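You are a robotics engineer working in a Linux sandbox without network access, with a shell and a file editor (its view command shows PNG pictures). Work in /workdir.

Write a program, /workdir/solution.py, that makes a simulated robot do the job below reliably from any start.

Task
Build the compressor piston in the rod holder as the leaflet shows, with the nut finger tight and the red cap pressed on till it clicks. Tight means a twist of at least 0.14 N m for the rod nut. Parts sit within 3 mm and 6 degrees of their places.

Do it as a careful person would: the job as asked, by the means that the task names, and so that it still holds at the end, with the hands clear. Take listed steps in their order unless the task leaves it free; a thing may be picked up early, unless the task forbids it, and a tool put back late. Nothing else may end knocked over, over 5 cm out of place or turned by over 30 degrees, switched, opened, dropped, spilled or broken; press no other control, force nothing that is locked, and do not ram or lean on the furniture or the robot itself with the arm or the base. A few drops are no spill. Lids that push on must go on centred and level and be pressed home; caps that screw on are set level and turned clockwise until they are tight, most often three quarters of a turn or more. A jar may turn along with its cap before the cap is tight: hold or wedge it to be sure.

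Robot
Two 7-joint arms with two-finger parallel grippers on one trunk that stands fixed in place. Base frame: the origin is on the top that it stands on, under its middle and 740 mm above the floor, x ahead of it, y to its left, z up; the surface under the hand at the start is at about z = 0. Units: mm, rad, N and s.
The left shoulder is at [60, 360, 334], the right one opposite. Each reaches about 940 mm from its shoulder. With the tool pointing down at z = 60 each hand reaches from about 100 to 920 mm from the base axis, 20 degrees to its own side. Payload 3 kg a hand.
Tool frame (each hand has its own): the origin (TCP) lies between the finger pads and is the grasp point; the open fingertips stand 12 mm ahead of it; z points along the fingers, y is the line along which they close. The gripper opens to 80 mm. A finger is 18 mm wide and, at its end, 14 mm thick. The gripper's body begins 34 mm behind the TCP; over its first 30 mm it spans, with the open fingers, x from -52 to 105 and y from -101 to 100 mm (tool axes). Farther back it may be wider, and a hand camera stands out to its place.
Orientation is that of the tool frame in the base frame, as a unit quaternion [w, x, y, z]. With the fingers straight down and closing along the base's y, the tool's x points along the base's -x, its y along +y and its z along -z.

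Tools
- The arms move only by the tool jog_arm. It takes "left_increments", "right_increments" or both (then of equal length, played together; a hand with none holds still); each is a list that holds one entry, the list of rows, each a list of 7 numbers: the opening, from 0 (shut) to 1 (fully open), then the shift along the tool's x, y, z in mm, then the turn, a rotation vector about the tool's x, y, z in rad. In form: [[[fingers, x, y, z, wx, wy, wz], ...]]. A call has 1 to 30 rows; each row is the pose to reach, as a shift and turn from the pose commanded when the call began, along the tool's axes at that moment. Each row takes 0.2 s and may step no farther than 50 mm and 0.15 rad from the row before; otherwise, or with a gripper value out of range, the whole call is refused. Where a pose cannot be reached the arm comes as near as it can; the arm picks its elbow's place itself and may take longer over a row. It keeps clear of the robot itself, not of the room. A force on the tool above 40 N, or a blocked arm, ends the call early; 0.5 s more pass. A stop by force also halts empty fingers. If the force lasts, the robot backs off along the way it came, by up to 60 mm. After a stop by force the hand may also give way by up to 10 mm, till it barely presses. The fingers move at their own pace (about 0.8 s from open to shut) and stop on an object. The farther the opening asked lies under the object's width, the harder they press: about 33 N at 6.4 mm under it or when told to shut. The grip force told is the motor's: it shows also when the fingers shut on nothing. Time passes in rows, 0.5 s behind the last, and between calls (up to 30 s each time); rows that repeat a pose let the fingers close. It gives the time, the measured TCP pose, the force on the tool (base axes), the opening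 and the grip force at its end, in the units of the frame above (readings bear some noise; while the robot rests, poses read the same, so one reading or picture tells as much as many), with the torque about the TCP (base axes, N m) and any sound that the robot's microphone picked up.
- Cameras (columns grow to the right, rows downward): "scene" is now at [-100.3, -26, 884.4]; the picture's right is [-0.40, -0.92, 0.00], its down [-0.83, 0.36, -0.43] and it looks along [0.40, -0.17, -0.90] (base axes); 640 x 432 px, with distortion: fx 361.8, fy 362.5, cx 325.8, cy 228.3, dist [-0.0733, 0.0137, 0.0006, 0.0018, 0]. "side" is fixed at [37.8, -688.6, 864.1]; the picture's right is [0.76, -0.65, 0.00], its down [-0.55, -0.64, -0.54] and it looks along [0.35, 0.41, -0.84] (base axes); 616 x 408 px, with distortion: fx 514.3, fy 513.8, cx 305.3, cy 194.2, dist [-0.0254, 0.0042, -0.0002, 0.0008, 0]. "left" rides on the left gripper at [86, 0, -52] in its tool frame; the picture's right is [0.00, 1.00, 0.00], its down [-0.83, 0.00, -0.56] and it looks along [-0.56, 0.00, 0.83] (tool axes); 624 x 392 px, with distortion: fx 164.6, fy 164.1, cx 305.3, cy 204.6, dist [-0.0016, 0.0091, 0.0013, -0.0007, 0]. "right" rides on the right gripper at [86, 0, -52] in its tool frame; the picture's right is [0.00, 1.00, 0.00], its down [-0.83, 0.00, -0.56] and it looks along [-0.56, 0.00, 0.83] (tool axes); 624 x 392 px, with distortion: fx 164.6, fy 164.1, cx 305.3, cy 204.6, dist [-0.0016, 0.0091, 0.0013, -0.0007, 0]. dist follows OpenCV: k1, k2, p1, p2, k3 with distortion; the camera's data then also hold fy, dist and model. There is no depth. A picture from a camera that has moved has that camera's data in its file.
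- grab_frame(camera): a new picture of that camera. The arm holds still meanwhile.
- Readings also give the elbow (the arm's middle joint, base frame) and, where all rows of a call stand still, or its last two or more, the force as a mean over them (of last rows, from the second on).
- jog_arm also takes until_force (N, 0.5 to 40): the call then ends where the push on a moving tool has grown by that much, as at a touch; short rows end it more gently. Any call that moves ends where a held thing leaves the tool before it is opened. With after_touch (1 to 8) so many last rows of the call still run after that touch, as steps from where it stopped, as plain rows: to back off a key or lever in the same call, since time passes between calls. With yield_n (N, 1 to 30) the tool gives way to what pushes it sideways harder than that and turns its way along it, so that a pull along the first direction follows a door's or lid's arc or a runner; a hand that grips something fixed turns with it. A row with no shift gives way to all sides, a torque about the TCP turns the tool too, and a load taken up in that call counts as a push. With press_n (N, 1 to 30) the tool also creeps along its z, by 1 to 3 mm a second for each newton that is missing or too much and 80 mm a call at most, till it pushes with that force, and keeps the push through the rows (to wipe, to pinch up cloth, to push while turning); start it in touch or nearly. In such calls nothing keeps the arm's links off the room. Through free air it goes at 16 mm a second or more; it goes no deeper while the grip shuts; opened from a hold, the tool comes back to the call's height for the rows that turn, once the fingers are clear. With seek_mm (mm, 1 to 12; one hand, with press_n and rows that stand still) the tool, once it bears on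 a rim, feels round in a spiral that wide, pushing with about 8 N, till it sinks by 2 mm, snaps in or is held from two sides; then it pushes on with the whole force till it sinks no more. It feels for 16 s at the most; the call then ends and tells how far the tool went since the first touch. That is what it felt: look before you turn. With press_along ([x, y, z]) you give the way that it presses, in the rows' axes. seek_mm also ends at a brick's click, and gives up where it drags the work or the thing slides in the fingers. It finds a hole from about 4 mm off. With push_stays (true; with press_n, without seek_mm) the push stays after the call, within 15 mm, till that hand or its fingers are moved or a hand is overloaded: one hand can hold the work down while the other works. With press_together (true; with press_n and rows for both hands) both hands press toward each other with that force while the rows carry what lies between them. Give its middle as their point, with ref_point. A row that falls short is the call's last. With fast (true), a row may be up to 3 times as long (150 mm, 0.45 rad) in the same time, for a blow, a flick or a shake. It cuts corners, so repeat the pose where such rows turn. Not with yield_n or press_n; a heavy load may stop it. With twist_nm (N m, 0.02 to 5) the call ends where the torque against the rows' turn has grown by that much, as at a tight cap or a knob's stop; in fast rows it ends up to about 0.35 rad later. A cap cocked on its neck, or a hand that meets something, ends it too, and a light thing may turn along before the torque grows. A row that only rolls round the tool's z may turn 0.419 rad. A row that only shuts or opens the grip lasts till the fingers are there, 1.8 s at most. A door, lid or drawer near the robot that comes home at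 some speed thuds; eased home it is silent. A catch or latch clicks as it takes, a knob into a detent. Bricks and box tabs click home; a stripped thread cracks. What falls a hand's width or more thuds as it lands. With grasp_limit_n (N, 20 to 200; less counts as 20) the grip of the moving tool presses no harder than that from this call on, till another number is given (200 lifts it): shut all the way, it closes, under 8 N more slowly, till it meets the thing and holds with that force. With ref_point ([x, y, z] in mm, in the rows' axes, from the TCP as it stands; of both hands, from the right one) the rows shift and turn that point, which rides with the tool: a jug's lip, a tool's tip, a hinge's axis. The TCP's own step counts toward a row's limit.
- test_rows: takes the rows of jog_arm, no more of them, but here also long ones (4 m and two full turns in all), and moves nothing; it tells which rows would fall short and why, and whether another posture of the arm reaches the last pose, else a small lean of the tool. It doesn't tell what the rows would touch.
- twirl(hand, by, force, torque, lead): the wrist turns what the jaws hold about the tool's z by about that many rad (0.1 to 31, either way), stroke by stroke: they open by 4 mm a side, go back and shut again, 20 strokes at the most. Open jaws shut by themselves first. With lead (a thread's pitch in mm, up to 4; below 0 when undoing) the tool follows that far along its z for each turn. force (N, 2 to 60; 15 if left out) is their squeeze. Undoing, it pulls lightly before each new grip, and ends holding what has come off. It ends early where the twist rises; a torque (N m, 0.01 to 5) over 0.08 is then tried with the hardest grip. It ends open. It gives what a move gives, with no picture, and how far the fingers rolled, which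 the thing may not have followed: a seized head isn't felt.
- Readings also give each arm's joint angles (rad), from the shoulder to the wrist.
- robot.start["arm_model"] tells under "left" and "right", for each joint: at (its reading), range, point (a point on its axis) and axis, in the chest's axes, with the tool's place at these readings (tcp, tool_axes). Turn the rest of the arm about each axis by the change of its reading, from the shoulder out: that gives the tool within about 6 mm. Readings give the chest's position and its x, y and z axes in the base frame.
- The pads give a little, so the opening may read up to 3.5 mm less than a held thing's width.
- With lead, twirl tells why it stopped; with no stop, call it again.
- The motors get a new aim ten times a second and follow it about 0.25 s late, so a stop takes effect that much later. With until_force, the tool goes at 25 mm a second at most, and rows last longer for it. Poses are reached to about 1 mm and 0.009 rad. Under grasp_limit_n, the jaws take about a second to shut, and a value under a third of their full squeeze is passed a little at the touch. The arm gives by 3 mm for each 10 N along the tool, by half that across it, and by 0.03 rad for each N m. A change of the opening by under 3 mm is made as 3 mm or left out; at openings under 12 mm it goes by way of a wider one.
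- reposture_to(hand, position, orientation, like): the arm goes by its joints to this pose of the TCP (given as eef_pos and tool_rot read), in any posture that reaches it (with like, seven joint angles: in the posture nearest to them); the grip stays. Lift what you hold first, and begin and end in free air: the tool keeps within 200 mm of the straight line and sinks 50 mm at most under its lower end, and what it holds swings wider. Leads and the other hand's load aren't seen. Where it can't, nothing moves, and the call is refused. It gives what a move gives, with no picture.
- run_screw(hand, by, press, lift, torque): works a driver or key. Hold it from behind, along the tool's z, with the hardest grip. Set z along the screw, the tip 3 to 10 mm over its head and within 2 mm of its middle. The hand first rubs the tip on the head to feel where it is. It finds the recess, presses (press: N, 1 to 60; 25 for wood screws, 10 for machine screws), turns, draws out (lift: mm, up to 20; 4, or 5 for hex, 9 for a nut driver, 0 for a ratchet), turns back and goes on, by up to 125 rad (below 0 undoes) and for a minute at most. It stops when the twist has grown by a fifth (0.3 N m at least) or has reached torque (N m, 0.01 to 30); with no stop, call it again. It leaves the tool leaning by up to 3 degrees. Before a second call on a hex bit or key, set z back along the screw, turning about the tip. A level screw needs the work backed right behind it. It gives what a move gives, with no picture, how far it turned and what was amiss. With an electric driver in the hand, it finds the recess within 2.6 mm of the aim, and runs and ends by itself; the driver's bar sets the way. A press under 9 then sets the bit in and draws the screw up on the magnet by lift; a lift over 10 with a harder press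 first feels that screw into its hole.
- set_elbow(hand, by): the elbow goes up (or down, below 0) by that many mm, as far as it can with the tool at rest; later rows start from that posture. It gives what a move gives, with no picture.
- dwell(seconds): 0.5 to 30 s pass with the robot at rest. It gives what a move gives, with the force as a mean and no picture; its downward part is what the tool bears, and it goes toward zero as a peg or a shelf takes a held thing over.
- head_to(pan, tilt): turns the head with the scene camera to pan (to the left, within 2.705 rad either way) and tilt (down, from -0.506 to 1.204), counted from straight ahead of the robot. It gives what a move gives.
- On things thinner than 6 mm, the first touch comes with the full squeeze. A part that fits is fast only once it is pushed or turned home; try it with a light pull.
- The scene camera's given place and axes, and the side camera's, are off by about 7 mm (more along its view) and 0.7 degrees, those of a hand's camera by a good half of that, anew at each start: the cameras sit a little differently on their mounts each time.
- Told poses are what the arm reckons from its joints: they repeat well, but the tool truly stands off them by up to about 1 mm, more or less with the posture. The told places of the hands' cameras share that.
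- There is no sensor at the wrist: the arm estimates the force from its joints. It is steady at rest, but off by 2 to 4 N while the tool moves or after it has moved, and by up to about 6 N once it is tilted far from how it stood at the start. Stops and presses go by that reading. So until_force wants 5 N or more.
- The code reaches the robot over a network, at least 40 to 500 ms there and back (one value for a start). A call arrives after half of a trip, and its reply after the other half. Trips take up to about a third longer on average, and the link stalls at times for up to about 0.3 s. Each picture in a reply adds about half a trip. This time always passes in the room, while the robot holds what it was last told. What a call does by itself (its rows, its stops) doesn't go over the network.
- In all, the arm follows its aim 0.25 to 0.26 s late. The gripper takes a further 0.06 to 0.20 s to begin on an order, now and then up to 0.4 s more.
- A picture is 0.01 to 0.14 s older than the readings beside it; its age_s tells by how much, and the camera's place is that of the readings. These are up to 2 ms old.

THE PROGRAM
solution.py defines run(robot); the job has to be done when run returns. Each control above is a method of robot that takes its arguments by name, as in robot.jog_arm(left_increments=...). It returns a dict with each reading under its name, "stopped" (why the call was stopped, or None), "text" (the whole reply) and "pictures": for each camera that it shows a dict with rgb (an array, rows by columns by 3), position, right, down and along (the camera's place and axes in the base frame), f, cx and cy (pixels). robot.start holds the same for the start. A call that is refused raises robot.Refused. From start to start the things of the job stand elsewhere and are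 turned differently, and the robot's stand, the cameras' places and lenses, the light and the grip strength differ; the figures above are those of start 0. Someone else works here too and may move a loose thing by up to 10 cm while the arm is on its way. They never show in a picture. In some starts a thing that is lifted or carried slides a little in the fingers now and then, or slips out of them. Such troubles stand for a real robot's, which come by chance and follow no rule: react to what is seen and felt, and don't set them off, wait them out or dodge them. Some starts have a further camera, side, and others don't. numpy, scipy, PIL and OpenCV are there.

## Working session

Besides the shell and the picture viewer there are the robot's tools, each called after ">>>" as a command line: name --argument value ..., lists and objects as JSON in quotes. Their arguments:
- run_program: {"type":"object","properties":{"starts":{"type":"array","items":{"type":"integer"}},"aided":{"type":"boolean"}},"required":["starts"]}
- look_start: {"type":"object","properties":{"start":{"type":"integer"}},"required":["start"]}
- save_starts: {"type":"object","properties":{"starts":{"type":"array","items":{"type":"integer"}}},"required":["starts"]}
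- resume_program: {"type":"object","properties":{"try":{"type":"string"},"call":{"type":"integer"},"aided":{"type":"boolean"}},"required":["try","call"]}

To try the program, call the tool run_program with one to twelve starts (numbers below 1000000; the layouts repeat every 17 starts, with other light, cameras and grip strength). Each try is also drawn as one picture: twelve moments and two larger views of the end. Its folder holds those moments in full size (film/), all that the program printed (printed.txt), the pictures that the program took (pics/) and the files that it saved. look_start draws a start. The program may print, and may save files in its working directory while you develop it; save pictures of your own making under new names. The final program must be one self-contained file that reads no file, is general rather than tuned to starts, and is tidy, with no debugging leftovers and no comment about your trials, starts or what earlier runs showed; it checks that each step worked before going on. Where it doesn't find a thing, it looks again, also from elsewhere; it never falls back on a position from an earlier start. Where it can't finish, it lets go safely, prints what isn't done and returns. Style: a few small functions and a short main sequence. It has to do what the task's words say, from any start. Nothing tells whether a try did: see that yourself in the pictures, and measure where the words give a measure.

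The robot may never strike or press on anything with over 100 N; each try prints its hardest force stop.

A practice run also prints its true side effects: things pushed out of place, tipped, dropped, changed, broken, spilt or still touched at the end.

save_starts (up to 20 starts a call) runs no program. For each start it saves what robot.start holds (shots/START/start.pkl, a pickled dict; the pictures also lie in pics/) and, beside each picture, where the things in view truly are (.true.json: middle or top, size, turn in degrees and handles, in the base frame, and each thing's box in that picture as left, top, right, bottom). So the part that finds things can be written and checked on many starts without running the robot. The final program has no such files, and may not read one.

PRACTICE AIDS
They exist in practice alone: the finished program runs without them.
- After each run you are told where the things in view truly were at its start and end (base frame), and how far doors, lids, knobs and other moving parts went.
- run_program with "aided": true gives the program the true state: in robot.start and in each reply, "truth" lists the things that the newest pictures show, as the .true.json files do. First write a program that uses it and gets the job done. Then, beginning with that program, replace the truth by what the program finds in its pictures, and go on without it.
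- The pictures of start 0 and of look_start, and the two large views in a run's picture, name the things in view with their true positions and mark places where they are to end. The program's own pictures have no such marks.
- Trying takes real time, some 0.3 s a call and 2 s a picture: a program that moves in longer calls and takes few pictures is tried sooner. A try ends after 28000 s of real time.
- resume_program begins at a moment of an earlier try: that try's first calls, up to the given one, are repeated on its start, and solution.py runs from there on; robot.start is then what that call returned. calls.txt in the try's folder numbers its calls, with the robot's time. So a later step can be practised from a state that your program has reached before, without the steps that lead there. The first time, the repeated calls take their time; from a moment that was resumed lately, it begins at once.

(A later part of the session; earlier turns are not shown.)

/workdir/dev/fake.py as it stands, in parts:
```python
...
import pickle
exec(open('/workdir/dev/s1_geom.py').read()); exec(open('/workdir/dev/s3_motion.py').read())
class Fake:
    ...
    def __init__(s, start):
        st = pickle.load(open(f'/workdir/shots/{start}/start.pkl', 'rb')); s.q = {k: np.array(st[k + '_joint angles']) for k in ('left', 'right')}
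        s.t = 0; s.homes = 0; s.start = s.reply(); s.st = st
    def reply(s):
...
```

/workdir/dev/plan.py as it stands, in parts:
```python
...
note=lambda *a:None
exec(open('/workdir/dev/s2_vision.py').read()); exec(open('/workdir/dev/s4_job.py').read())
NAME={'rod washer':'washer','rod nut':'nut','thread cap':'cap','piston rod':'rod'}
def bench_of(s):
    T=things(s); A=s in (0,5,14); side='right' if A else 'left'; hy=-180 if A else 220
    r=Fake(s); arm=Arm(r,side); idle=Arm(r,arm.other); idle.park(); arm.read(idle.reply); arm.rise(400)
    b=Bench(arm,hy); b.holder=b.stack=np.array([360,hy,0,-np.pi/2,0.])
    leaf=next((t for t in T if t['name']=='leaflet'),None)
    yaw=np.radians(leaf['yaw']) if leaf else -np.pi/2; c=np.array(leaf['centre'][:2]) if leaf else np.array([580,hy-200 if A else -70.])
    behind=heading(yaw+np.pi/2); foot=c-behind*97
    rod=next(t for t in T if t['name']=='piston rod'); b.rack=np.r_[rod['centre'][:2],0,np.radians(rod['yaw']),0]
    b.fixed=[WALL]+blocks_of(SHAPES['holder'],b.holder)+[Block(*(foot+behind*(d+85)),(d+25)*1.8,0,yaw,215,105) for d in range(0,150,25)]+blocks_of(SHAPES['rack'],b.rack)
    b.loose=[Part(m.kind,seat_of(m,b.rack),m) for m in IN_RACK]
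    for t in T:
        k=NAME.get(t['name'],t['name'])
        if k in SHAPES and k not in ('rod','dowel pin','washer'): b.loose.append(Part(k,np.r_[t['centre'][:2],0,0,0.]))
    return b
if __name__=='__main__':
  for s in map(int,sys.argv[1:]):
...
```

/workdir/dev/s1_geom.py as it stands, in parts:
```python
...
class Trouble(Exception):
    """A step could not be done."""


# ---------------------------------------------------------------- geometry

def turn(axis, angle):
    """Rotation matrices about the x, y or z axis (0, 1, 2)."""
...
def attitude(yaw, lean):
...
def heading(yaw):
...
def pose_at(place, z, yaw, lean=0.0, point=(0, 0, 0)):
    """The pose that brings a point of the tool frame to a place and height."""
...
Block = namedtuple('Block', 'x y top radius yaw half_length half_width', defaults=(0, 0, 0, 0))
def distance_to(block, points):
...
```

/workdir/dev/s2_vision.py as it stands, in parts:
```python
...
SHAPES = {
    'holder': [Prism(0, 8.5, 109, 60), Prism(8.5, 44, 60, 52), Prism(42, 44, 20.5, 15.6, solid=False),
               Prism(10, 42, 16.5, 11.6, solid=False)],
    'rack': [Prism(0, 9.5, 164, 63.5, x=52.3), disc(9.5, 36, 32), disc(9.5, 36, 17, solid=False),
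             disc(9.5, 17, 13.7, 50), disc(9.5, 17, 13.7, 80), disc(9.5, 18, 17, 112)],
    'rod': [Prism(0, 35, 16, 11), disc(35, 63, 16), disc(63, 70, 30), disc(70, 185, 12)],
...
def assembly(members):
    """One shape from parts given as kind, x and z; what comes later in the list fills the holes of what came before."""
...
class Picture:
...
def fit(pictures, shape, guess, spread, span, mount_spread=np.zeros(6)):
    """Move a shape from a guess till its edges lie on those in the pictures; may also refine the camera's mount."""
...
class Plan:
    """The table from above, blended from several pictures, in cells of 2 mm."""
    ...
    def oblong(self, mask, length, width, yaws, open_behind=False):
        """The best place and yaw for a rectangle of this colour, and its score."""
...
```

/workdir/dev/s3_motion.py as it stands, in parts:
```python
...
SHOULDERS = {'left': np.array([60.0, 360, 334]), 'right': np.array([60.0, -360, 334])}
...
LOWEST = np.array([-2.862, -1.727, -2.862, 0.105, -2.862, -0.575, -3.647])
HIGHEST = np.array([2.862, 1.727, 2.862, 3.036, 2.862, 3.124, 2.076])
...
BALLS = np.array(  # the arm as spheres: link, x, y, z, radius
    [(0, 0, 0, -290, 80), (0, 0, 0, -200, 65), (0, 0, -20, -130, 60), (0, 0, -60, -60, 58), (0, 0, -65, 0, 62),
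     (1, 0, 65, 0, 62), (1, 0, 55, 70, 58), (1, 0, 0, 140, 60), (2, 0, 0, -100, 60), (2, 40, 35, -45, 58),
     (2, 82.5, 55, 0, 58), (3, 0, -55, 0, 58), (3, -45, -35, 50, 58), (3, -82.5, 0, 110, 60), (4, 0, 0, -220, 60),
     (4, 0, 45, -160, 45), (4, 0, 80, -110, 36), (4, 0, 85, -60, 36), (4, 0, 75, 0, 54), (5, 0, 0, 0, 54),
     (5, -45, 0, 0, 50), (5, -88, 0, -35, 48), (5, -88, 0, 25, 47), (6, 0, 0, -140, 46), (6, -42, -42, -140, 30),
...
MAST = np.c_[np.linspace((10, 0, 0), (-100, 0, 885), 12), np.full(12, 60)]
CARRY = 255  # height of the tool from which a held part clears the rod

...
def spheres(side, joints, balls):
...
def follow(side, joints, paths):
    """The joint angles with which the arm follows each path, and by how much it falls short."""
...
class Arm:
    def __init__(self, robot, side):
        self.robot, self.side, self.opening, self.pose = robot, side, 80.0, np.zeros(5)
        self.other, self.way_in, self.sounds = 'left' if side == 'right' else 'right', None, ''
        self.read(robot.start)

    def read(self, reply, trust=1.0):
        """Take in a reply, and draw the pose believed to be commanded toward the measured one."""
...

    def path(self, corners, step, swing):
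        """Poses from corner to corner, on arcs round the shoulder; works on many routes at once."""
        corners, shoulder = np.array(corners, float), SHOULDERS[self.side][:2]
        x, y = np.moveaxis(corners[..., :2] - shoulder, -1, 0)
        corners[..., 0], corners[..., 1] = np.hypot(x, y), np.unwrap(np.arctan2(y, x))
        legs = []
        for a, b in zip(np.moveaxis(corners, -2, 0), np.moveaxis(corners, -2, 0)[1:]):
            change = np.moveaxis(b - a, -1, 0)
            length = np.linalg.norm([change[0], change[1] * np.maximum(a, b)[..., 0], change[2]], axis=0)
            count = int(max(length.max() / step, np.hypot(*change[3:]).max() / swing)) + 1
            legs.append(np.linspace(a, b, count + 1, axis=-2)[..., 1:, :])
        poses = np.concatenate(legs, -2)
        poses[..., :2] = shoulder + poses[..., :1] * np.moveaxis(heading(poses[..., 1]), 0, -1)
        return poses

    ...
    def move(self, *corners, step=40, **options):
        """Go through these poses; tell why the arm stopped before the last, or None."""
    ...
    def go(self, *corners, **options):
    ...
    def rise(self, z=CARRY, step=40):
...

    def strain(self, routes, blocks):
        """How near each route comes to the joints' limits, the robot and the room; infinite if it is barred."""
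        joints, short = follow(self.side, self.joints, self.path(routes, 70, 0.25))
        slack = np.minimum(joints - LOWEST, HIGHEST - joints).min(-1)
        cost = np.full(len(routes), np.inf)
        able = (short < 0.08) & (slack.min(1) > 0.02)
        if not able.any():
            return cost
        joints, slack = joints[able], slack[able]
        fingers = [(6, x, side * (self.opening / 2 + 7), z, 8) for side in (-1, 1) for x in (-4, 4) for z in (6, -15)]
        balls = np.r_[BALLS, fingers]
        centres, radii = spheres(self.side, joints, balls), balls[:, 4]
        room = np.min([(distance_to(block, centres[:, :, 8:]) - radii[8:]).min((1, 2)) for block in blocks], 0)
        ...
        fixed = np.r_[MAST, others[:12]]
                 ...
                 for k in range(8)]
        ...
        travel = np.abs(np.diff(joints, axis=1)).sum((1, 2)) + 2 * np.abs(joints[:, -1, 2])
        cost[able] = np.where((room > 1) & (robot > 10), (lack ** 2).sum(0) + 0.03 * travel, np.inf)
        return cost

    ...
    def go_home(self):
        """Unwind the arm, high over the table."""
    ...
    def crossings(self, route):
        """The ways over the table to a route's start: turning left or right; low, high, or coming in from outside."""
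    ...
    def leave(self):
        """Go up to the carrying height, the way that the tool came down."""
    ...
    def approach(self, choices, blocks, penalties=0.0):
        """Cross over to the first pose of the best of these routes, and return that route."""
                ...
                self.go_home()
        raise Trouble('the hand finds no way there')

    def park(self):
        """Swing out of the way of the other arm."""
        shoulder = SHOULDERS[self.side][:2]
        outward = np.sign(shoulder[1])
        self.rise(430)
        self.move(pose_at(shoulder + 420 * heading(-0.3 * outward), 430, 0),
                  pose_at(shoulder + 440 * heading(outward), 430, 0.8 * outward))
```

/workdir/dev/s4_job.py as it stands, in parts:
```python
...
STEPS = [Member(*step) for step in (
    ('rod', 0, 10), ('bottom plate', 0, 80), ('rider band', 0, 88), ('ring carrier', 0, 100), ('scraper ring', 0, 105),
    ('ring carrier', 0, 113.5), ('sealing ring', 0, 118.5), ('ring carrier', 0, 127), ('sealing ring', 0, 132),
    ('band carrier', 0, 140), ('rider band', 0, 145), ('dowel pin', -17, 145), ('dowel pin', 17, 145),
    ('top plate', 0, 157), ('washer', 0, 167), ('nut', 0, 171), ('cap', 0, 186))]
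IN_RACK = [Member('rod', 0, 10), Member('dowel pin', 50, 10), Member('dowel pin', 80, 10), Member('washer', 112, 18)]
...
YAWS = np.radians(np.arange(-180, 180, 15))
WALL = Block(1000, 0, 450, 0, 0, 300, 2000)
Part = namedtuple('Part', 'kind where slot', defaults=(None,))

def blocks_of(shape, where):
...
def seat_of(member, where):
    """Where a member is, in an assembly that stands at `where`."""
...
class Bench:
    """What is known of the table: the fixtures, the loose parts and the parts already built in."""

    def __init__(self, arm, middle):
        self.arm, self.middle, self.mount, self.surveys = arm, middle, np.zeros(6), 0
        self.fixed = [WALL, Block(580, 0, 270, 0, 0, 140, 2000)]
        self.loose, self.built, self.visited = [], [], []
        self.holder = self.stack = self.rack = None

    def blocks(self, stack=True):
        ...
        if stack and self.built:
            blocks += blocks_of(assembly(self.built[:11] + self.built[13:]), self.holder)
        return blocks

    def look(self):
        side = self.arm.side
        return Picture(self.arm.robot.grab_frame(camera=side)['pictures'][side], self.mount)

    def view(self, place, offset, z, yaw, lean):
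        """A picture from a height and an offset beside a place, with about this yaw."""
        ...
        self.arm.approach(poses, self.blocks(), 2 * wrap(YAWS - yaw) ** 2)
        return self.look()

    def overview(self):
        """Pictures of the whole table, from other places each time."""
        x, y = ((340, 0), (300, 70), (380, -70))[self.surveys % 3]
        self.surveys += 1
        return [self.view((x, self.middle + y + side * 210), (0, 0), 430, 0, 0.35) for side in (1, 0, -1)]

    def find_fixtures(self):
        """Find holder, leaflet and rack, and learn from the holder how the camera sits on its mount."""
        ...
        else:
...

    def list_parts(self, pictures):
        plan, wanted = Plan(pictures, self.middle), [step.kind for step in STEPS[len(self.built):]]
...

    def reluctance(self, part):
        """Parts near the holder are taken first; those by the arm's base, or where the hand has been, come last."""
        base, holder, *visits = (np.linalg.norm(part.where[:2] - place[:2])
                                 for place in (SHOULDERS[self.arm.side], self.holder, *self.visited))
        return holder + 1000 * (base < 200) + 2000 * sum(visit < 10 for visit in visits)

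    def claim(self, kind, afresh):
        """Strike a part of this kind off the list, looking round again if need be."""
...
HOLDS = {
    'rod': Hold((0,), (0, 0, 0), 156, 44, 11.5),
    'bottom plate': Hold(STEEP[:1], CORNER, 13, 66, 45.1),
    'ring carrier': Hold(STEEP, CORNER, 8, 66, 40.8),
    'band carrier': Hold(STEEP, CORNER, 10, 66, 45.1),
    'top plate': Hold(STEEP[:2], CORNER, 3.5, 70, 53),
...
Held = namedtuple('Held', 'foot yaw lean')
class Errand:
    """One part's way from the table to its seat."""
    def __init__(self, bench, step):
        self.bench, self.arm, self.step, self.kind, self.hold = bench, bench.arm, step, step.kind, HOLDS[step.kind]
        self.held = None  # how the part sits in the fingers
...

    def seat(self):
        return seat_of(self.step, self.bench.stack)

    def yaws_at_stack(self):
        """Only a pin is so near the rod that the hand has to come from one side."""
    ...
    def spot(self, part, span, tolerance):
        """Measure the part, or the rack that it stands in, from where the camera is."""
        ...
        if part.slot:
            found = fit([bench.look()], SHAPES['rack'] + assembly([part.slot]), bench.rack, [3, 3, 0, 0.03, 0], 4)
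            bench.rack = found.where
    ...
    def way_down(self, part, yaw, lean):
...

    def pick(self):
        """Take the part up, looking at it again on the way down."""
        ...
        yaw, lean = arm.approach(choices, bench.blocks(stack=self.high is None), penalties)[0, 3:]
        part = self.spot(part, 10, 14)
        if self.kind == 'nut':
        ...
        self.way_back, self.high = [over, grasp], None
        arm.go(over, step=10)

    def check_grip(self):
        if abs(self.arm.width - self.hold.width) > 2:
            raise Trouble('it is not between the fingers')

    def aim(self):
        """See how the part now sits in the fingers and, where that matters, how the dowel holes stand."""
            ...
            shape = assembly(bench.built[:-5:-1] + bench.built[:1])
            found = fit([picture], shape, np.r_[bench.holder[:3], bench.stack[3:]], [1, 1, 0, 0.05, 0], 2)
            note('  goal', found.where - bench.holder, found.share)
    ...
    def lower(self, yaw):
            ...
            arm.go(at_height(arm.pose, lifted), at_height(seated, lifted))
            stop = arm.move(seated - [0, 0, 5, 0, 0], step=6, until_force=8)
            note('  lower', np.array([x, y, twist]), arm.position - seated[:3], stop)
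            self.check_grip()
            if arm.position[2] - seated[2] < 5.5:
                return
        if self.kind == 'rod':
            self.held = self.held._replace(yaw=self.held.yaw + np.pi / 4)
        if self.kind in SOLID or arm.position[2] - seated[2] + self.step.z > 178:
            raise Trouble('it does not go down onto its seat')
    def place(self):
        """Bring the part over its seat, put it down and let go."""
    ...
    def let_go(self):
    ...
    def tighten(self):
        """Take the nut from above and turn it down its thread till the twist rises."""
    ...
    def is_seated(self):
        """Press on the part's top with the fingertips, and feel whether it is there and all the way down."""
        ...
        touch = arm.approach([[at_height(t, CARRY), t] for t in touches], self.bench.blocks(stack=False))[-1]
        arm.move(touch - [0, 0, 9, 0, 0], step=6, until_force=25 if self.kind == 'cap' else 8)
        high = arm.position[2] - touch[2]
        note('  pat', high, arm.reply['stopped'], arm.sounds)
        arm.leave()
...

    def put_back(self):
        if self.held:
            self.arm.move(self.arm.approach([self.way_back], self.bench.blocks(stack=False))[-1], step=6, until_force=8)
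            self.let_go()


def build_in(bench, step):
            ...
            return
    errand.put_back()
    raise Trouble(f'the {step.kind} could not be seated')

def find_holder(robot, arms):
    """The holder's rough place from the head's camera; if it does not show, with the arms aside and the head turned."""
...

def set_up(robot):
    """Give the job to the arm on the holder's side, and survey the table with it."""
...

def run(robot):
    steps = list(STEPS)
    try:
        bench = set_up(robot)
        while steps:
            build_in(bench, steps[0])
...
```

```bash
cd /workdir; python - <<'E'
import re
p='/workdir/dev/s1_geom.py'; s=open(p).read()
s=s.replace('''    """A step could not be done."""
''','''    """A step could not be done."""


class NoWay(Trouble):
    """The arm cannot get there."""
''')
open(p,'w').write(s)
p='/workdir/dev/s3_motion.py'; s=open(p).read()
s=s.replace('''        self.read(robot.start)

''','''        self.mount, self.holder = np.zeros(6), None  # its camera's true seat, and the holder's place by its reckoning
        self.read(robot.start)

''')
s=s.replace('''    def path(self, corners, step, swing):''','''    def look(self):
        return Picture(self.robot.grab_frame(camera=self.side)['pictures'][self.side], self.mount)

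    def path(self, corners, step, swing):''')
s=s.replace('''    def strain(self''','''    def touch_down(self, pose, depth, force=8):
        """Go down to a pose and slowly on below it till the tool bears; tell how high over that pose it stopped."""
        self.move(*(pose - [0, 0, z, 0, 0] for z in range(-5, depth + 1, 2)), step=6, until_force=force)
        return self.position[2] - pose[2]

    def strain(self''')
s=s.replace("raise Trouble('the hand finds no way there')","raise NoWay('the hand finds no way there')")
s=s.replace("(room > 1) & (robot > 10)","(room > 3) & (robot > 10)")
s=s[:s.index("    def park(self):")]+'''    def park(self):
        """Swing out of the way of the other arm."""
        shoulder = SHOULDERS[self.side][:2]
        outward = np.sign(shoulder[1])
        self.leave()
        self.rise(430)
        self.approach([[pose_at(shoulder + 440 * heading(outward), 430, outward * yaw)] for yaw in (0, 0.8, 1.6)], [WALL])


'''
s=s.replace("CARRY = 255","WALL = Block(1000, 0, 450, 0, 0, 300, 2000)\nCARRY = 255")
open(p,'w').write(s)

p='/workdir/dev/s4_job.py'; s=open(p).read()
s=s.replace("WALL = Block(1000, 0, 450, 0, 0, 300, 2000)\n","")
s=s.replace('''    def __init__(self, arm, middle):
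        self.arm, self.middle, self.mount, self.surveys = arm, middle, np.zeros(6), 0
''','''    def __init__(self, arms, middle):
        self.near, self.far = arms  # the arm on the holder's side, and the one that helps where that cannot reach
        self.arm, self.middle, self.surveys = self.far, middle, 0
''')
s=s.replace("        self.holder = self.stack = self.rack = None\n","        self.stack = self.rack = None\n")
s=s.replace("self.built[13:]), self.holder)","self.built[13:]), self.stack)")
s=s.replace('''    def look(self):
        side = self.arm.side
        return Picture(self.arm.robot.grab_frame(camera=side)['pictures'][side], self.mount)
''','''    def work_with(self, arm):
        if arm is not self.arm:
            self.arm.park()
            arm.read(self.arm.reply)
            self.arm = arm
            if arm.holder is not None:
                self.stack = np.r_[arm.holder[:3], self.stack[3:]]
''')
s=s.replace("        return self.look()\n","        return self.arm.look()\n")
s=s.replace('''        self.surveys += 1
''','''        self.surveys += 1
        self.work_with(self.near)
''')
a=s.index("    def find_fixtures"); b=s.index("    def list_parts")
s=s[:a]+'''    def calibrate(self, holder, pictures):
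        """Learn from the empty holder how the working arm's camera sits on its mount, and where the holder is."""
        views = ((-30, 0), 170, 0, 0.72), ((30, 60), 260, -1.5, 0.72), ((-30, -40), 170, 1.5, 0.72), ((-130, 0), 160, 0, 0)
        pictures = pictures + [self.view(holder, *view) for view in views]
        found = fit(pictures, SHAPES['holder'], holder, [10, 10, 0, 0.05, 0], 14, np.repeat([4, 0.01], 3))
        note('holder', found.where, found.share); note('mount', self.arm.mount * [1, 1, 1, 1e3, 1e3, 1e3])
        self.stack = self.arm.holder = found.where

    def survey(self):
        """Find holder, leaflet, rack and parts, and calibrate both hands."""
        for _ in range(3):
            pictures = self.overview()
            plan = Plan(pictures, self.middle)
            scores, (holder, rack, leaflet) = zip(
                plan.oblong('holder', 110, 60, np.arange(-np.pi, 0, 0.08)),
                plan.oblong('cream', 164, 63, np.arange(-np.pi, 0, 0.08)),
                plan.oblong('cream', 420, 30, np.arange(-2.1, -1, 0.03), open_behind=True))
            note('fixtures', np.array(scores, float), holder, rack, leaflet)
            if min(scores) > 0.4:
                break
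        else:
            raise Trouble('holder, rack and leaflet were not all found')
        behind = heading(leaflet[3] + np.pi / 2)
        self.fixed = [WALL] + blocks_of(SHAPES['holder'], holder) + [
            Block(*(leaflet[:2] + behind * (d + 85)), (d + 25) * 1.8, 0, leaflet[3], 215, 105) for d in range(0, 150, 25)]
        ends = [np.r_[rack[:2] - 52 * heading(yaw), 0, yaw, 0] for yaw in (rack[3], rack[3] + np.pi)]
        self.loose = [Part('rod', seat_of(IN_RACK[0], end)) for end in ends]
        self.calibrate(holder, pictures)
        fits = [fit(pictures, SHAPES['rack'] + assembly(IN_RACK), end, [10, 10, 0, 0.05, 0], 5) for end in ends]
        note('rack', *[x for f in fits for x in f])
        self.rack = max(fits, key=lambda f: f.score).where
        self.fixed += blocks_of(SHAPES['rack'], self.rack)
        self.list_parts(pictures)
        self.work_with(self.far)
        self.calibrate(self.stack, [self.view(self.stack, (0, side * 150), 430, 0, 0.35) for side in (-1, 1)])

'''+s[b:]
s=s.replace("(SHOULDERS[self.arm.side], self.holder, *self.visited)","(SHOULDERS[self.near.side], self.stack, *self.visited)")
s=s.replace("self.bench, self.arm, self.step, self.kind, self.hold = bench, bench.arm, step, step.kind, HOLDS[step.kind]","self.bench, self.step, self.kind, self.hold = bench, step, step.kind, HOLDS[step.kind]")
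s=s.replace('''    def seat(self):''','''    @property
    def arm(self):
        return self.bench.arm

    def seat(self):''')
s=s.replace("bench.look()","self.arm.look()").replace("self.self.arm.look()","self.arm.look()")
a=s.index("    def pick(self):"); b=s.index("        part = self.spot(part, 10, 14)")
s=s[:a]+'''    def reach_for(self, part, yaws):
        """Bring the near hand over the part, or else the far one; tell the yaw and lean that it comes with."""
        bench, hold = self.bench, self.hold
        leans = hold.leans if self.step.z >= 100 else hold.leans[:1]  # lower down, the camera would meet the rod
        choices = [self.way_down(part, yaw, lean) for lean in leans for yaw in yaws]
        penalties = np.repeat(np.arange(len(leans)) / 2, len(yaws))
        for arm in (bench.near, bench.far):
            bench.work_with(arm)
            arm.opening = hold.opening
            with suppress(NoWay):
                return arm.approach(choices, bench.blocks(stack=self.high is None), penalties)[0, 3:]
        raise NoWay('neither hand can get at it')

    def pick(self):
        """Take the part up, looking at it again on the way down."""
        if self.high is None:
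            self.claims += 1
            part, yaws = self.bench.claim(self.kind, afresh=self.claims > 1), YAWS
        else:
            part, yaws = Part(self.kind, self.seat() + [0, 0, self.high, 0, 0]), self.yaws_at_stack()
        yaw, lean = self.reach_for(part, yaws)
        arm, hold = self.arm, self.hold
'''+s[b:]
s=s.replace("bench.holder","arm.holder")
s=s.replace('''            stop = arm.move(seated - [0, 0, 5, 0, 0], step=6, until_force=8)
            note('  lower', np.array([x, y, twist]), arm.position - seated[:3], stop)
            self.check_grip()
            if arm.position[2] - seated[2] < 5.5:
''','''            high = arm.touch_down(seated, 5)
            note('  lower', np.array([x, y, twist]), arm.position - seated[:3], arm.reply['stopped'])
            self.check_grip()
            if high < 5.5:
''')
s=s.replace("arm.position[2] - seated[2] + self.step.z > 178","self.step.z + high > 178")
s=s.replace('''        arm.move(touch - [0, 0, 9, 0, 0], step=6, until_force=25 if self.kind == 'cap' else 8)
        high = arm.position[2] - touch[2]
''','''        high = arm.touch_down(touch, 9, 25 if self.kind == 'cap' else 8)
''')
s=s.replace("            self.arm.move(self.arm.approach([self.way_back], self.bench.blocks(stack=False))[-1], step=6, until_force=8)","            self.arm.touch_down(self.arm.approach([self.way_back], self.bench.blocks(stack=False))[-1], 3)")
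a=s.index("def set_up"); b=s.index("def run(")
s=s[:a]+s[b:]
s=s.replace('''    steps = list(STEPS)
    try:
        bench = set_up(robot)
''','''    steps, arms = list(STEPS), [Arm(robot, 'right'), Arm(robot, 'left')]
    try:
        middle = find_holder(robot, arms)[1]
        bench = Bench(arms if middle < 0 else arms[::-1], middle)
        bench.survey()
''')
open(p,'w').write(s)
p='/workdir/dev/plan.py'; s=open(p).read()
s=s.replace("""r=Fake(s); arm=Arm(r,side); idle=Arm(r,arm.other); idle.park(); arm.read(idle.reply); arm.rise(400)
    b=Bench(arm,hy); b.holder=b.stack=np.array([360,hy,0,-np.pi/2,0.])""","""r=Fake(s); arm=Arm(r,side); far=Arm(r,arm.other)
    b=Bench([arm,far],hy); b.work_with(arm); b.holder=b.stack=arm.holder=far.holder=np.array([360,hy,0,-np.pi/2,0.])""")
s=s[:s.index("if __name__")]+'''CAPS={9:(284,206),12:(294,220),5:(414,-282),7:(432,208),0:(346,-278)}
def try_layout(s):
    b=bench_of(s); out=[]; r=b.arm.robot
    if s in CAPS: b.loose.append(Part('cap',np.r_[CAPS[s],0,0,0.]))
    class Seen(Exception): pass
    costs=[]
    ch=Arm.choose
    def choose(self,routes,blocks,penalties=0.0,limit=np.inf):
        route=ch(self,routes,blocks,penalties,limit)
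        if route is not None: costs.append(self.strain(np.array([[self.pose,*route]]),blocks)[0])
        return route
    Arm.choose=choose; Arm.look=lambda self:None
    b.overview(); b.work_with(b.far)
    for v in [((0,-150),430,0,0.35),((0,150),430,0,0.35),((-30, 0), 170, 0, 0.72), ((30, 60), 260, -1.5, 0.72), ((-30, -40), 170, 1.5, 0.72), ((-130, 0), 160, 0, 0)]: b.view(b.stack,*v)
    out.append('cal %.1f'%max(costs))
    for st in STEPS:
        e=Errand(b,st); costs.clear()
        if not any(p.kind==st.kind for p in b.loose): out.append('?'); b.built.append(st); continue
        part=b.claim(st.kind,False)
        try:
            yaw,lean=e.reach_for(part,YAWS); arm=b.arm; hold=e.hold
            e.held=Held(hold.point + attitude(0, lean).T @ [0, 0, -hold.height], part.where[3] - yaw, lean); e.way_back=1
            e.aim=lambda:None; e.check_grip=lambda:None; e.lower=lambda yaw:None
            e.place()
            if st.kind=='nut': r.twirl=lambda **k:r.reply(); e.tighten()
            e.is_seated(); out.append(('F' if arm is b.far else '')+'%.1f'%max(costs))
        except Trouble as t: out.append('X')
        b.built.append(st)
    Arm.choose=ch
    print(s,' '.join(out),'homes',r.homes,flush=True)
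if __name__=='__main__':
  for s in map(int,sys.argv[1:]): try_layout(s)
'''
open(p,'w').write(s)
E
sed -i "s/s.t = 0; s.homes = 0/s.t = 0; s.homes = 0; s.Refused = Fake.Refused/" dev/fake.py; dev/mk; time (dev/py dev/plan.py 0 1 2 3 4 5 6 7 & dev/py dev/plan.py 8 9 10 11 12 13 14 15 16; wait) | sort -n
```

```text
996 solution.py
0 cal inf 1.1 0.7 0.4 0.2 1.3 0.2 inf 0.2 1.6 inf 0.6 2.0 2.1 0.4 1.8 Finf 1.5 homes 4
1 cal inf 1.3 2.8 0.2 0.6 0.2 0.5 0.3 0.7 0.1 0.3 0.2 1.9 2.1 0.4 1.7 1.3 ? homes 1
2 cal inf 1.3 0.4 0.1 1.4 0.2 0.4 0.3 1.4 0.2 0.4 0.2 1.9 2.0 0.4 1.5 1.2 ? homes 1
3 cal inf 1.4 0.4 0.2 inf inf 1.5 0.3 0.5 0.1 0.2 0.1 1.9 2.0 0.2 1.7 3.1 ? homes 2
4 cal inf 1.3 0.5 0.2 1.7 0.2 0.6 0.8 0.9 0.1 0.2 0.2 2.0 2.1 0.4 1.7 1.2 ? homes 0
5 cal inf 1.1 0.9 1.0 0.2 0.5 0.5 inf 0.3 1.5 0.6 0.4 2.2 2.0 inf 1.7 X X homes 7
6 cal inf 1.3 0.8 0.1 1.1 0.2 0.2 0.2 1.4 0.2 inf inf 2.4 inf 0.4 1.8 1.5 ? homes 1
7 cal inf 1.3 0.5 0.2 2.0 0.2 1.8 0.5 1.3 0.1 0.2 0.1 2.1 2.2 0.4 1.8 1.1 2.7 homes 2
8 cal inf 1.3 2.0 0.2 1.3 0.2 1.5 0.4 1.4 0.2 0.4 0.2 2.2 2.2 0.3 1.7 1.2 ? homes 1
9 cal inf 1.4 X 0.2 1.0 0.2 1.6 0.2 1.3 0.1 0.3 0.2 2.0 2.1 0.5 1.7 2.4 1.2 homes 3
10 cal inf 1.4 0.6 0.1 0.7 0.2 1.4 1.3 0.7 inf 0.5 X inf 2.1 0.5 1.7 1.1 ? homes 1
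11 cal inf 1.3 1.5 0.2 0.2 0.3 0.7 0.5 1.0 0.2 0.2 0.2 1.9 2.0 0.4 1.7 1.2 0.2 homes 1
12 cal inf 1.3 X 0.2 0.5 0.2 1.8 0.2 1.3 0.1 0.5 0.2 2.3 2.4 0.4 1.7 1.1 3.1 homes 3
13 cal inf 1.3 0.5 0.1 0.8 0.2 1.5 0.2 1.2 1.4 0.7 0.2 2.3 2.3 0.6 1.8 1.1 ? homes 0
14 cal inf 1.1 0.7 1.1 0.1 2.1 0.3 0.4 0.2 inf 0.4 0.7 1.9 2.0 inf 1.7 F1.7 ? homes 5
15 cal inf 1.4 1.2 0.1 0.4 0.4 2.3 0.4 1.0 0.2 0.8 0.3 2.1 2.1 0.6 1.8 1.0 ? homes 0
16 cal inf 1.3 0.5 0.2 1.7 0.2 0.6 0.2 ? 0.2 0.3 0.2 2.0 2.1 0.3 1.7 1.4 0.2 homes 0
real	3m25.882s
user	6m24.439s
sys	0m3.793s
```

```bash
cd /workdir; cat > dev/why.py <<'E'
from plan import *
def why(arm,routes,blocks):
    self=arm
    joints, short = follow(self.side, self.joints, self.path(routes, 70, 0.25))
    sl=np.minimum(joints - LOWEST, HIGHEST - joints)
    fingers = [(6, x, side * (self.opening / 2 + 7), z, 8) for side in (-1, 1) for x in (-4, 4) for z in (6, -15)]
    balls = np.r_[BALLS, fingers]
    centres, radii = spheres(self.side, joints, balls), balls[:, 4]
    R=np.array([(distance_to(block, centres[:, :, 8:]) - radii[8:]) for block in blocks])
    others = np.c_[spheres(self.other, np.array(self.reply[self.other + '_joint angles']), BALLS), BALLS[:, 4] + 20]
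    fixed = np.r_[MAST, others[:12]]
    G=np.array([(np.linalg.norm(centres[:, :, 8:] - b[:3], axis=-1) - radii[8:] - b[3]) for b in fixed])
    S=np.array([(np.linalg.norm(centres[:, :, 18:] - centres[:, :, k:k + 1], axis=-1) - radii[18:] - radii[k]) for k in range(8)])
    out=[]
    for i in range(len(routes)):
        a=lambda M:(int(M.min()),tuple(int(x) for x in np.unravel_index(M.argmin(),M.shape)))
        out.append((min(sl[i].min()*50,R[:,i].min()-3,G[:,i].min()-10,S[:,i].min()-10,centres[i,:,8:23,2].min()-110,(0.08-short[i])*300),f"yaw {np.degrees(routes[i][-1][3]):.0f} lean {routes[i][-1][4]:.2f} short {short[i]:.2f} slack {sl[i].min():.2f} j{np.unravel_index(sl[i].argmin(),sl[i].shape)[1]+1} room {a(R[:,i])} fixed {a(G[:,i])} self {a(S[:,i])} low {centres[i,:,8:23,2].min():.0f} n {joints.shape[1]}"))
    return out
def best(arm,choices,blocks,n=8):
    ways=np.array([[arm.pose,*w] for c in np.array(choices) for w in arm.crossings(c)]); o=why(arm,ways,blocks)
    o=[max(o[k:k+6]) for k in range(0,len(o),6)]
    for m,t in sorted(o,reverse=True)[:n]: print('  %.1f'%m,t)
E
cat > dev/x1.py <<'E'
from why import *
for s,k in ((9,1),(5,15)):
  b=bench_of(s); b.built=STEPS[:k]; e=Errand(b,STEPS[k]); part=b.claim(e.kind,False); b.loose=[p for p in b.loose if p.kind in [x.kind for x in STEPS[k:]]]
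  for arm in (b.near,b.far):
    b.work_with(arm); arm.go_home(); arm.opening=e.hold.opening; print(s,arm.side,arm.pose)
    best(arm,[e.way_down(part,y,l) for l in e.hold.leans for y in YAWS],b.blocks(),5)
E
dev/py dev/x1.py
```

```text
9 left [ 4.98349483e+02  2.71142161e+02  4.24876874e+02 -3.99993119e-01
  8.23977838e-03]
  -1.6 yaw 90 lean 0.72 short 0.03 slack -0.01 j4 room (1, (35, 28, 36)) fixed (197, (8, 25, 3)) self (33, (3, 30, 0)) low 163 n 32
  -2.2 yaw -150 lean 0.72 short 0.04 slack -0.04 j4 room (1, (35, 28, 40)) fixed (130, (2, 31, 13)) self (40, (0, 31, 11)) low 163 n 32
  -2.8 yaw 105 lean 0.72 short 0.03 slack -0.06 j4 room (9, (1, 31, 34)) fixed (193, (8, 23, 3)) self (12, (3, 30, 0)) low 163 n 32
  -3.4 yaw 75 lean 0.72 short 0.08 slack -0.07 j4 room (9, (1, 31, 34)) fixed (181, (8, 27, 3)) self (25, (5, 28, 0)) low 163 n 32
  -3.7 yaw -165 lean 0.72 short 0.04 slack -0.07 j4 room (10, (35, 28, 40)) fixed (152, (2, 31, 13)) self (12, (3, 30, 3)) low 163 n 32
9 right [ 4.98349483e+02 -2.71142161e+02  4.24876874e+02  3.99993119e-01
  8.23977838e-03]
  -9.3 yaw 225 lean 0.72 short 0.02 slack 0.84 j5 room (2, (35, 28, 32)) fixed (0, (15, 27, 16)) self (309, (4, 0, 9)) low 163 n 32
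  -9.7 yaw 240 lean 0.72 short 0.04 slack 0.51 j5 room (0, (2, 31, 32)) fixed (0, (16, 27, 21)) self (288, (6, 26, 0)) low 163 n 32
  -21.9 yaw -60 lean 0.72 short 0.01 slack 0.58 j7 room (-18, (35, 31, 31)) fixed (77, (16, 25, 20)) self (309, (4, 0, 9)) low 163 n 32
  -22.2 yaw -75 lean 0.72 short 0.01 slack 0.42 j7 room (-19, (35, 31, 33)) fixed (54, (16, 25, 20)) self (309, (4, 0, 9)) low 163 n 32
  -22.3 yaw 255 lean 0.72 short 0.03 slack 0.07 j6 room (-19, (34, 31, 32)) fixed (10, (16, 26, 20)) self (295, (6, 22, 0)) low 119 n 32
5 right [ 4.98349483e+02 -2.71142161e+02  4.24876874e+02  3.99993119e-01
  8.23977838e-03]
  -0.3 yaw -135 lean 0.45 short 0.08 slack -0.00 j4 room (7, (1, 31, 36)) fixed (165, (8, 24, 2)) self (87, (5, 26, 1)) low 181 n 32
  -0.4 yaw -120 lean 0.85 short 0.06 slack -0.01 j4 room (3, (3, 31, 32)) fixed (174, (8, 23, 2)) self (101, (5, 27, 1)) low 136 n 32
  -0.9 yaw -120 lean 0.65 short 0.08 slack 0.01 j4 room (2, (3, 31, 32)) fixed (166, (7, 25, 2)) self (102, (5, 27, 1)) low 162 n 32
  -1.0 yaw -120 lean 0.45 short 0.03 slack 0.26 j4 room (2, (3, 31, 32)) fixed (205, (8, 3, 2)) self (146, (0, 31, 6)) low 181 n 32
  -1.2 yaw -135 lean 0.85 short 0.02 slack 0.15 j4 room (1, (33, 28, 20)) fixed (206, (8, 1, 2)) self (88, (2, 30, 3)) low 136 n 32
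5 left [ 4.98349483e+02  2.71142161e+02  4.24876874e+02 -3.99993119e-01
  8.23977838e-03]
  8.0 yaw -135 lean 0.85 short 0.01 slack 0.35 j2 room (10, (1, 31, 36)) fixed (30, (4, 31, 3)) self (309, (5, 0, 9)) low 136 n 32
  6.4 yaw -135 lean 0.65 short 0.01 slack 0.53 j2 room (9, (1, 31, 36)) fixed (66, (17, 28, 11)) self (309, (5, 0, 9)) low 162 n 32
  4.7 yaw -135 lean 0.45 short 0.01 slack 0.63 j2 room (7, (1, 31, 36)) fixed (93, (17, 26, 16)) self (309, (5, 0, 9)) low 181 n 32
  3.0 yaw -150 lean 0.85 short 0.01 slack 0.56 j2 room (5, (2, 31, 20)) fixed (26, (17, 27, 13)) self (309, (5, 0, 9)) low 136 n 32
  -0.8 yaw -120 lean 0.65 short 0.02 slack 0.31 j2 room (2, (3, 31, 32)) fixed (42, (4, 31, 3)) self (309, (5, 0, 9)) low 162 n 32
```

```bash
cd /workdir; python - <<'E'
p='/workdir/dev/s4_job.py'; s=open(p).read()
a=s.index("    def reach_for"); b=s.index("    def pick(self):")
s=s[:a]+'''    def reach_for(self, part, yaws):
        """Bring the near hand over the part, or else the far one; tell the yaw and lean that it comes with."""
        bench, leans = self.bench, dict(zip(self.leans(), (0, 0.5, 1)))
        if not part.slot and self.high is None:
            leans = {0: 4, 0.25: 4, 0.5: 4, **leans}
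        choices = [self.way_down(part, yaw, lean) for lean in leans for yaw in yaws]
        for arm in (bench.near, bench.far):
            bench.work_with(arm)
            arm.opening = self.hold.opening
            with suppress(NoWay):
                penalties = np.repeat(list(leans.values()), len(yaws))
                return arm.approach(choices, bench.blocks(stack=self.high is None), penalties)[0, 3:]
        raise NoWay('neither hand can get at it')

'''+s[b:]
s=s.replace('''    def yaws_at_stack(self):''','''    def leans(self):
        """The leans with which the part can be seated; low on the rod, the camera would meet it at steeper ones."""
        return self.hold.leans if self.step.z >= 100 else self.hold.leans[:1]

    def yaws_at_stack(self):''')
s=s.replace('''        arm.go(over, step=10)

''','''        arm.go(over, step=10)
        if lean not in self.leans():
            places = [Part(self.kind, np.r_[place, 0, 0]) for place in self.bench.free_places()]
            self.set_down([self.way_down(place, yaw, lean) for place in places for yaw in YAWS])
            raise Trouble('it had to be moved out of a tight spot')

''')
s=s.replace('''    def put_back(self):
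        if self.held:
            self.arm.touch_down(self.arm.approach([self.way_back], self.bench.blocks(stack=False))[-1], 3)
            self.let_go()
''','''    def set_down(self, routes):
        self.arm.touch_down(self.arm.approach(routes, self.bench.blocks(stack=len(routes) > 1))[-1], 3)
        self.let_go()
''')
s=s.replace("    errand.put_back()\n","    if errand.held:\n        errand.set_down([errand.way_back])\n")
s=s.replace('''    def reluctance(self, part):''','''    def free_places(self):
        """The places on the table with most room round them, away from the holder and the arm's base."""
        places = np.array([(x, self.middle + y, 0) for x in range(220, 421, 25) for y in range(-300, 301, 25)])
        blocks = self.blocks() + [Block(*self.stack[:2], 1, 100), Block(*SHOULDERS[self.near.side][:2], 1, 230)]
        return places[np.argsort(-np.min([distance_to(block, places) for block in blocks], 0))[:6]]

    def reluctance(self, part):''')
open(p,'w').write(s)
p='/workdir/dev/plan.py'; s=open(p).read()
s=s.replace("costs.append(self.strain(np.array([[self.pose,*route]]),blocks)[0])","costs.append(self.last[[np.allclose(r,route) for r in routes].index(True)])")
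s=s.replace("    Arm.choose=choose;","""    stn=Arm.strain
    def strain(self,*a): self.last=stn(self,*a); return self.last
    Arm.strain=strain; Arm.choose=choose;""").replace("    Arm.choose=ch\n","    Arm.choose=ch; Arm.strain=stn\n")
s=s.replace("e.way_back=1\n","""e.way_back=1
            if lean not in e.leans():
                pl=[Part(e.kind, np.r_[place, 0, 0]) for place in b.free_places()]; e.set_down([e.way_down(q,y,lean) for q in pl for y in YAWS])
                out.append('(%s%.2f %.1f)'%('F' if arm is b.far else '',lean,max(costs))); costs.clear()
                yaw,lean=e.reach_for(pl[0],YAWS); arm=b.arm; e.held=Held(hold.point + attitude(0, lean).T @ [0, 0, -hold.height], - yaw, lean)
""")
s=s.replace("except Trouble as t: out.append('X')","except Trouble as t: out.append('X:'+'/'.join(f.name for f in __import__('traceback').extract_tb(t.__traceback__)[1:]))")
open(p,'w').write(s)
E
dev/mk; time (dev/py dev/plan.py 0 5 14 & dev/py dev/plan.py 9 10 12; wait) | sort -n
```

```text
1011 solution.py
0 cal 0.9 1.1 0.7 0.4 0.2 1.4 0.2 1.8 0.2 1.6 0.5 0.6 2.0 2.1 0.4 1.8 F2.5 1.5 homes 4
5 cal 0.9 1.1 0.9 1.0 0.2 0.5 0.5 1.7 0.2 1.5 0.6 0.4 2.3 2.0 0.6 1.7 (0.00 4.3) 0.9 (0.00 1.2) 0.2 homes 5
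9 cal 1.0 1.4 X:set_down/approach 0.2 1.0 0.2 1.6 0.2 1.3 0.1 0.3 0.2 2.0 2.1 0.5 1.7 2.4 1.2 homes 4
10 cal 1.0 1.4 0.6 0.1 0.7 0.2 1.4 1.3 0.8 0.7 0.5 X:place/approach/leave/go 2.4 2.1 0.5 1.7 1.1 ? homes 1
12 cal 1.0 1.3 (0.50 2.8) 0.1 0.1 0.5 0.2 1.9 0.2 1.3 0.1 0.5 0.2 2.3 2.4 0.5 1.7 1.2 3.1 homes 2
14 cal 0.9 1.1 0.7 1.1 0.1 2.1 0.3 0.4 0.2 2.3 0.4 0.7 1.9 2.0 0.7 1.7 F1.6 ? homes 5
real	1m52.180s
user	3m25.389s
sys	0m4.327s
```

```bash
cd /workdir; cat > dev/x1.py <<'E'
from why import *
s,k=9,1
b=bench_of(s); b.loose.append(Part('cap',np.r_[284,206,0,0,0.])); b.claim('rod',False); b.built=STEPS[:k]; e=Errand(b,STEPS[k]); part=b.claim(e.kind,False)
yaw,lean=e.reach_for(part,YAWS); arm=b.arm; print(arm.side,yaw,lean,b.free_places())
arm.leave(); print(arm.pose,arm.joints)
best(arm,[e.way_down(Part(e.kind,np.r_[p,0,0]),y,lean) for p in b.free_places() for y in YAWS],b.blocks(),5)
E
dev/py dev/x1.py
```

```text
right 2.0943951023931953 0.0 [[395 520   0]
 [420 520   0]
 [370 520   0]
 [420 495   0]
 [395 495   0]
 [420 470   0]]
[282.         254.07179677 255.           2.0943951    0.        ] [ 0.80011804  0.43000675  0.48485259  1.7378345  -0.22862687  1.02999726
 -0.72847233]
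  -169.8 yaw 15 lean 0.00 short 0.65 slack 0.58 j7 room (-8, (0, 33, 38)) fixed (27, (16, 5, 33)) self (395, (7, 0, 0)) low 420 n 34
  -169.9 yaw -105 lean 0.00 short 0.65 slack -1.39 j7 room (-54, (5, 32, 11)) fixed (-61, (20, 26, 10)) self (395, (7, 0, 0)) low 68 n 34
  -170.8 yaw -165 lean 0.00 short 0.65 slack -1.99 j7 room (-26, (1, 31, 28)) fixed (-70, (15, 21, 9)) self (395, (7, 0, 0)) low 99 n 34
  -174.8 yaw 390 lean 0.00 short 0.66 slack -2.23 j7 room (-22, (22, 33, 32)) fixed (-108, (14, 30, 11)) self (395, (7, 0, 0)) low 148 n 34
  -176.0 yaw -45 lean 0.00 short 0.67 slack -0.14 j7 room (-48, (5, 32, 11)) fixed (-61, (20, 26, 10)) self (395, (7, 0, 0)) low 24 n 34
```

```bash
cd /workdir; python - <<'E'
p='/workdir/dev/s4_job.py'; s=open(p).read()
a=s.index("    def free_places"); b=s.index("    def reluctance")
s=s[:a]+'''    def free_places(self):
        """Some places with room round them, clear of the holder and the near arm's base, and handy for the working arm."""
        places = np.array([(x, self.middle + y, 0) for x in range(220, 421, 20) for y in range(-320, 321, 20)])
        blocks = self.blocks() + [Block(*self.stack[:2], 1, 80), Block(*SHOULDERS[self.near.side][:2], 1, 220)]
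        room = np.min([distance_to(block, places) for block in blocks], 0)
        return places[np.argsort(np.abs(places - SHOULDERS[self.arm.side])[:, 1] / 20 - np.minimum(room, 60))[:4]]

'''+s[b:]
open(p,'w').write(s)
E
dev/mk; (dev/py dev/plan.py 9 & dev/py dev/plan.py 12; wait)
```

```text
1012 solution.py
12 cal 1.0 1.3 (0.50 2.8) 0.1 0.1 0.5 0.2 1.9 0.2 1.3 0.1 0.5 0.2 2.3 2.4 0.4 1.7 1.1 3.1 homes 2
9 cal 1.0 1.4 (F0.00 2.4) 0.2 0.1 1.1 0.2 1.6 0.3 1.3 0.1 0.3 0.2 2.0 2.1 0.4 1.7 2.4 1.2 homes 3
```

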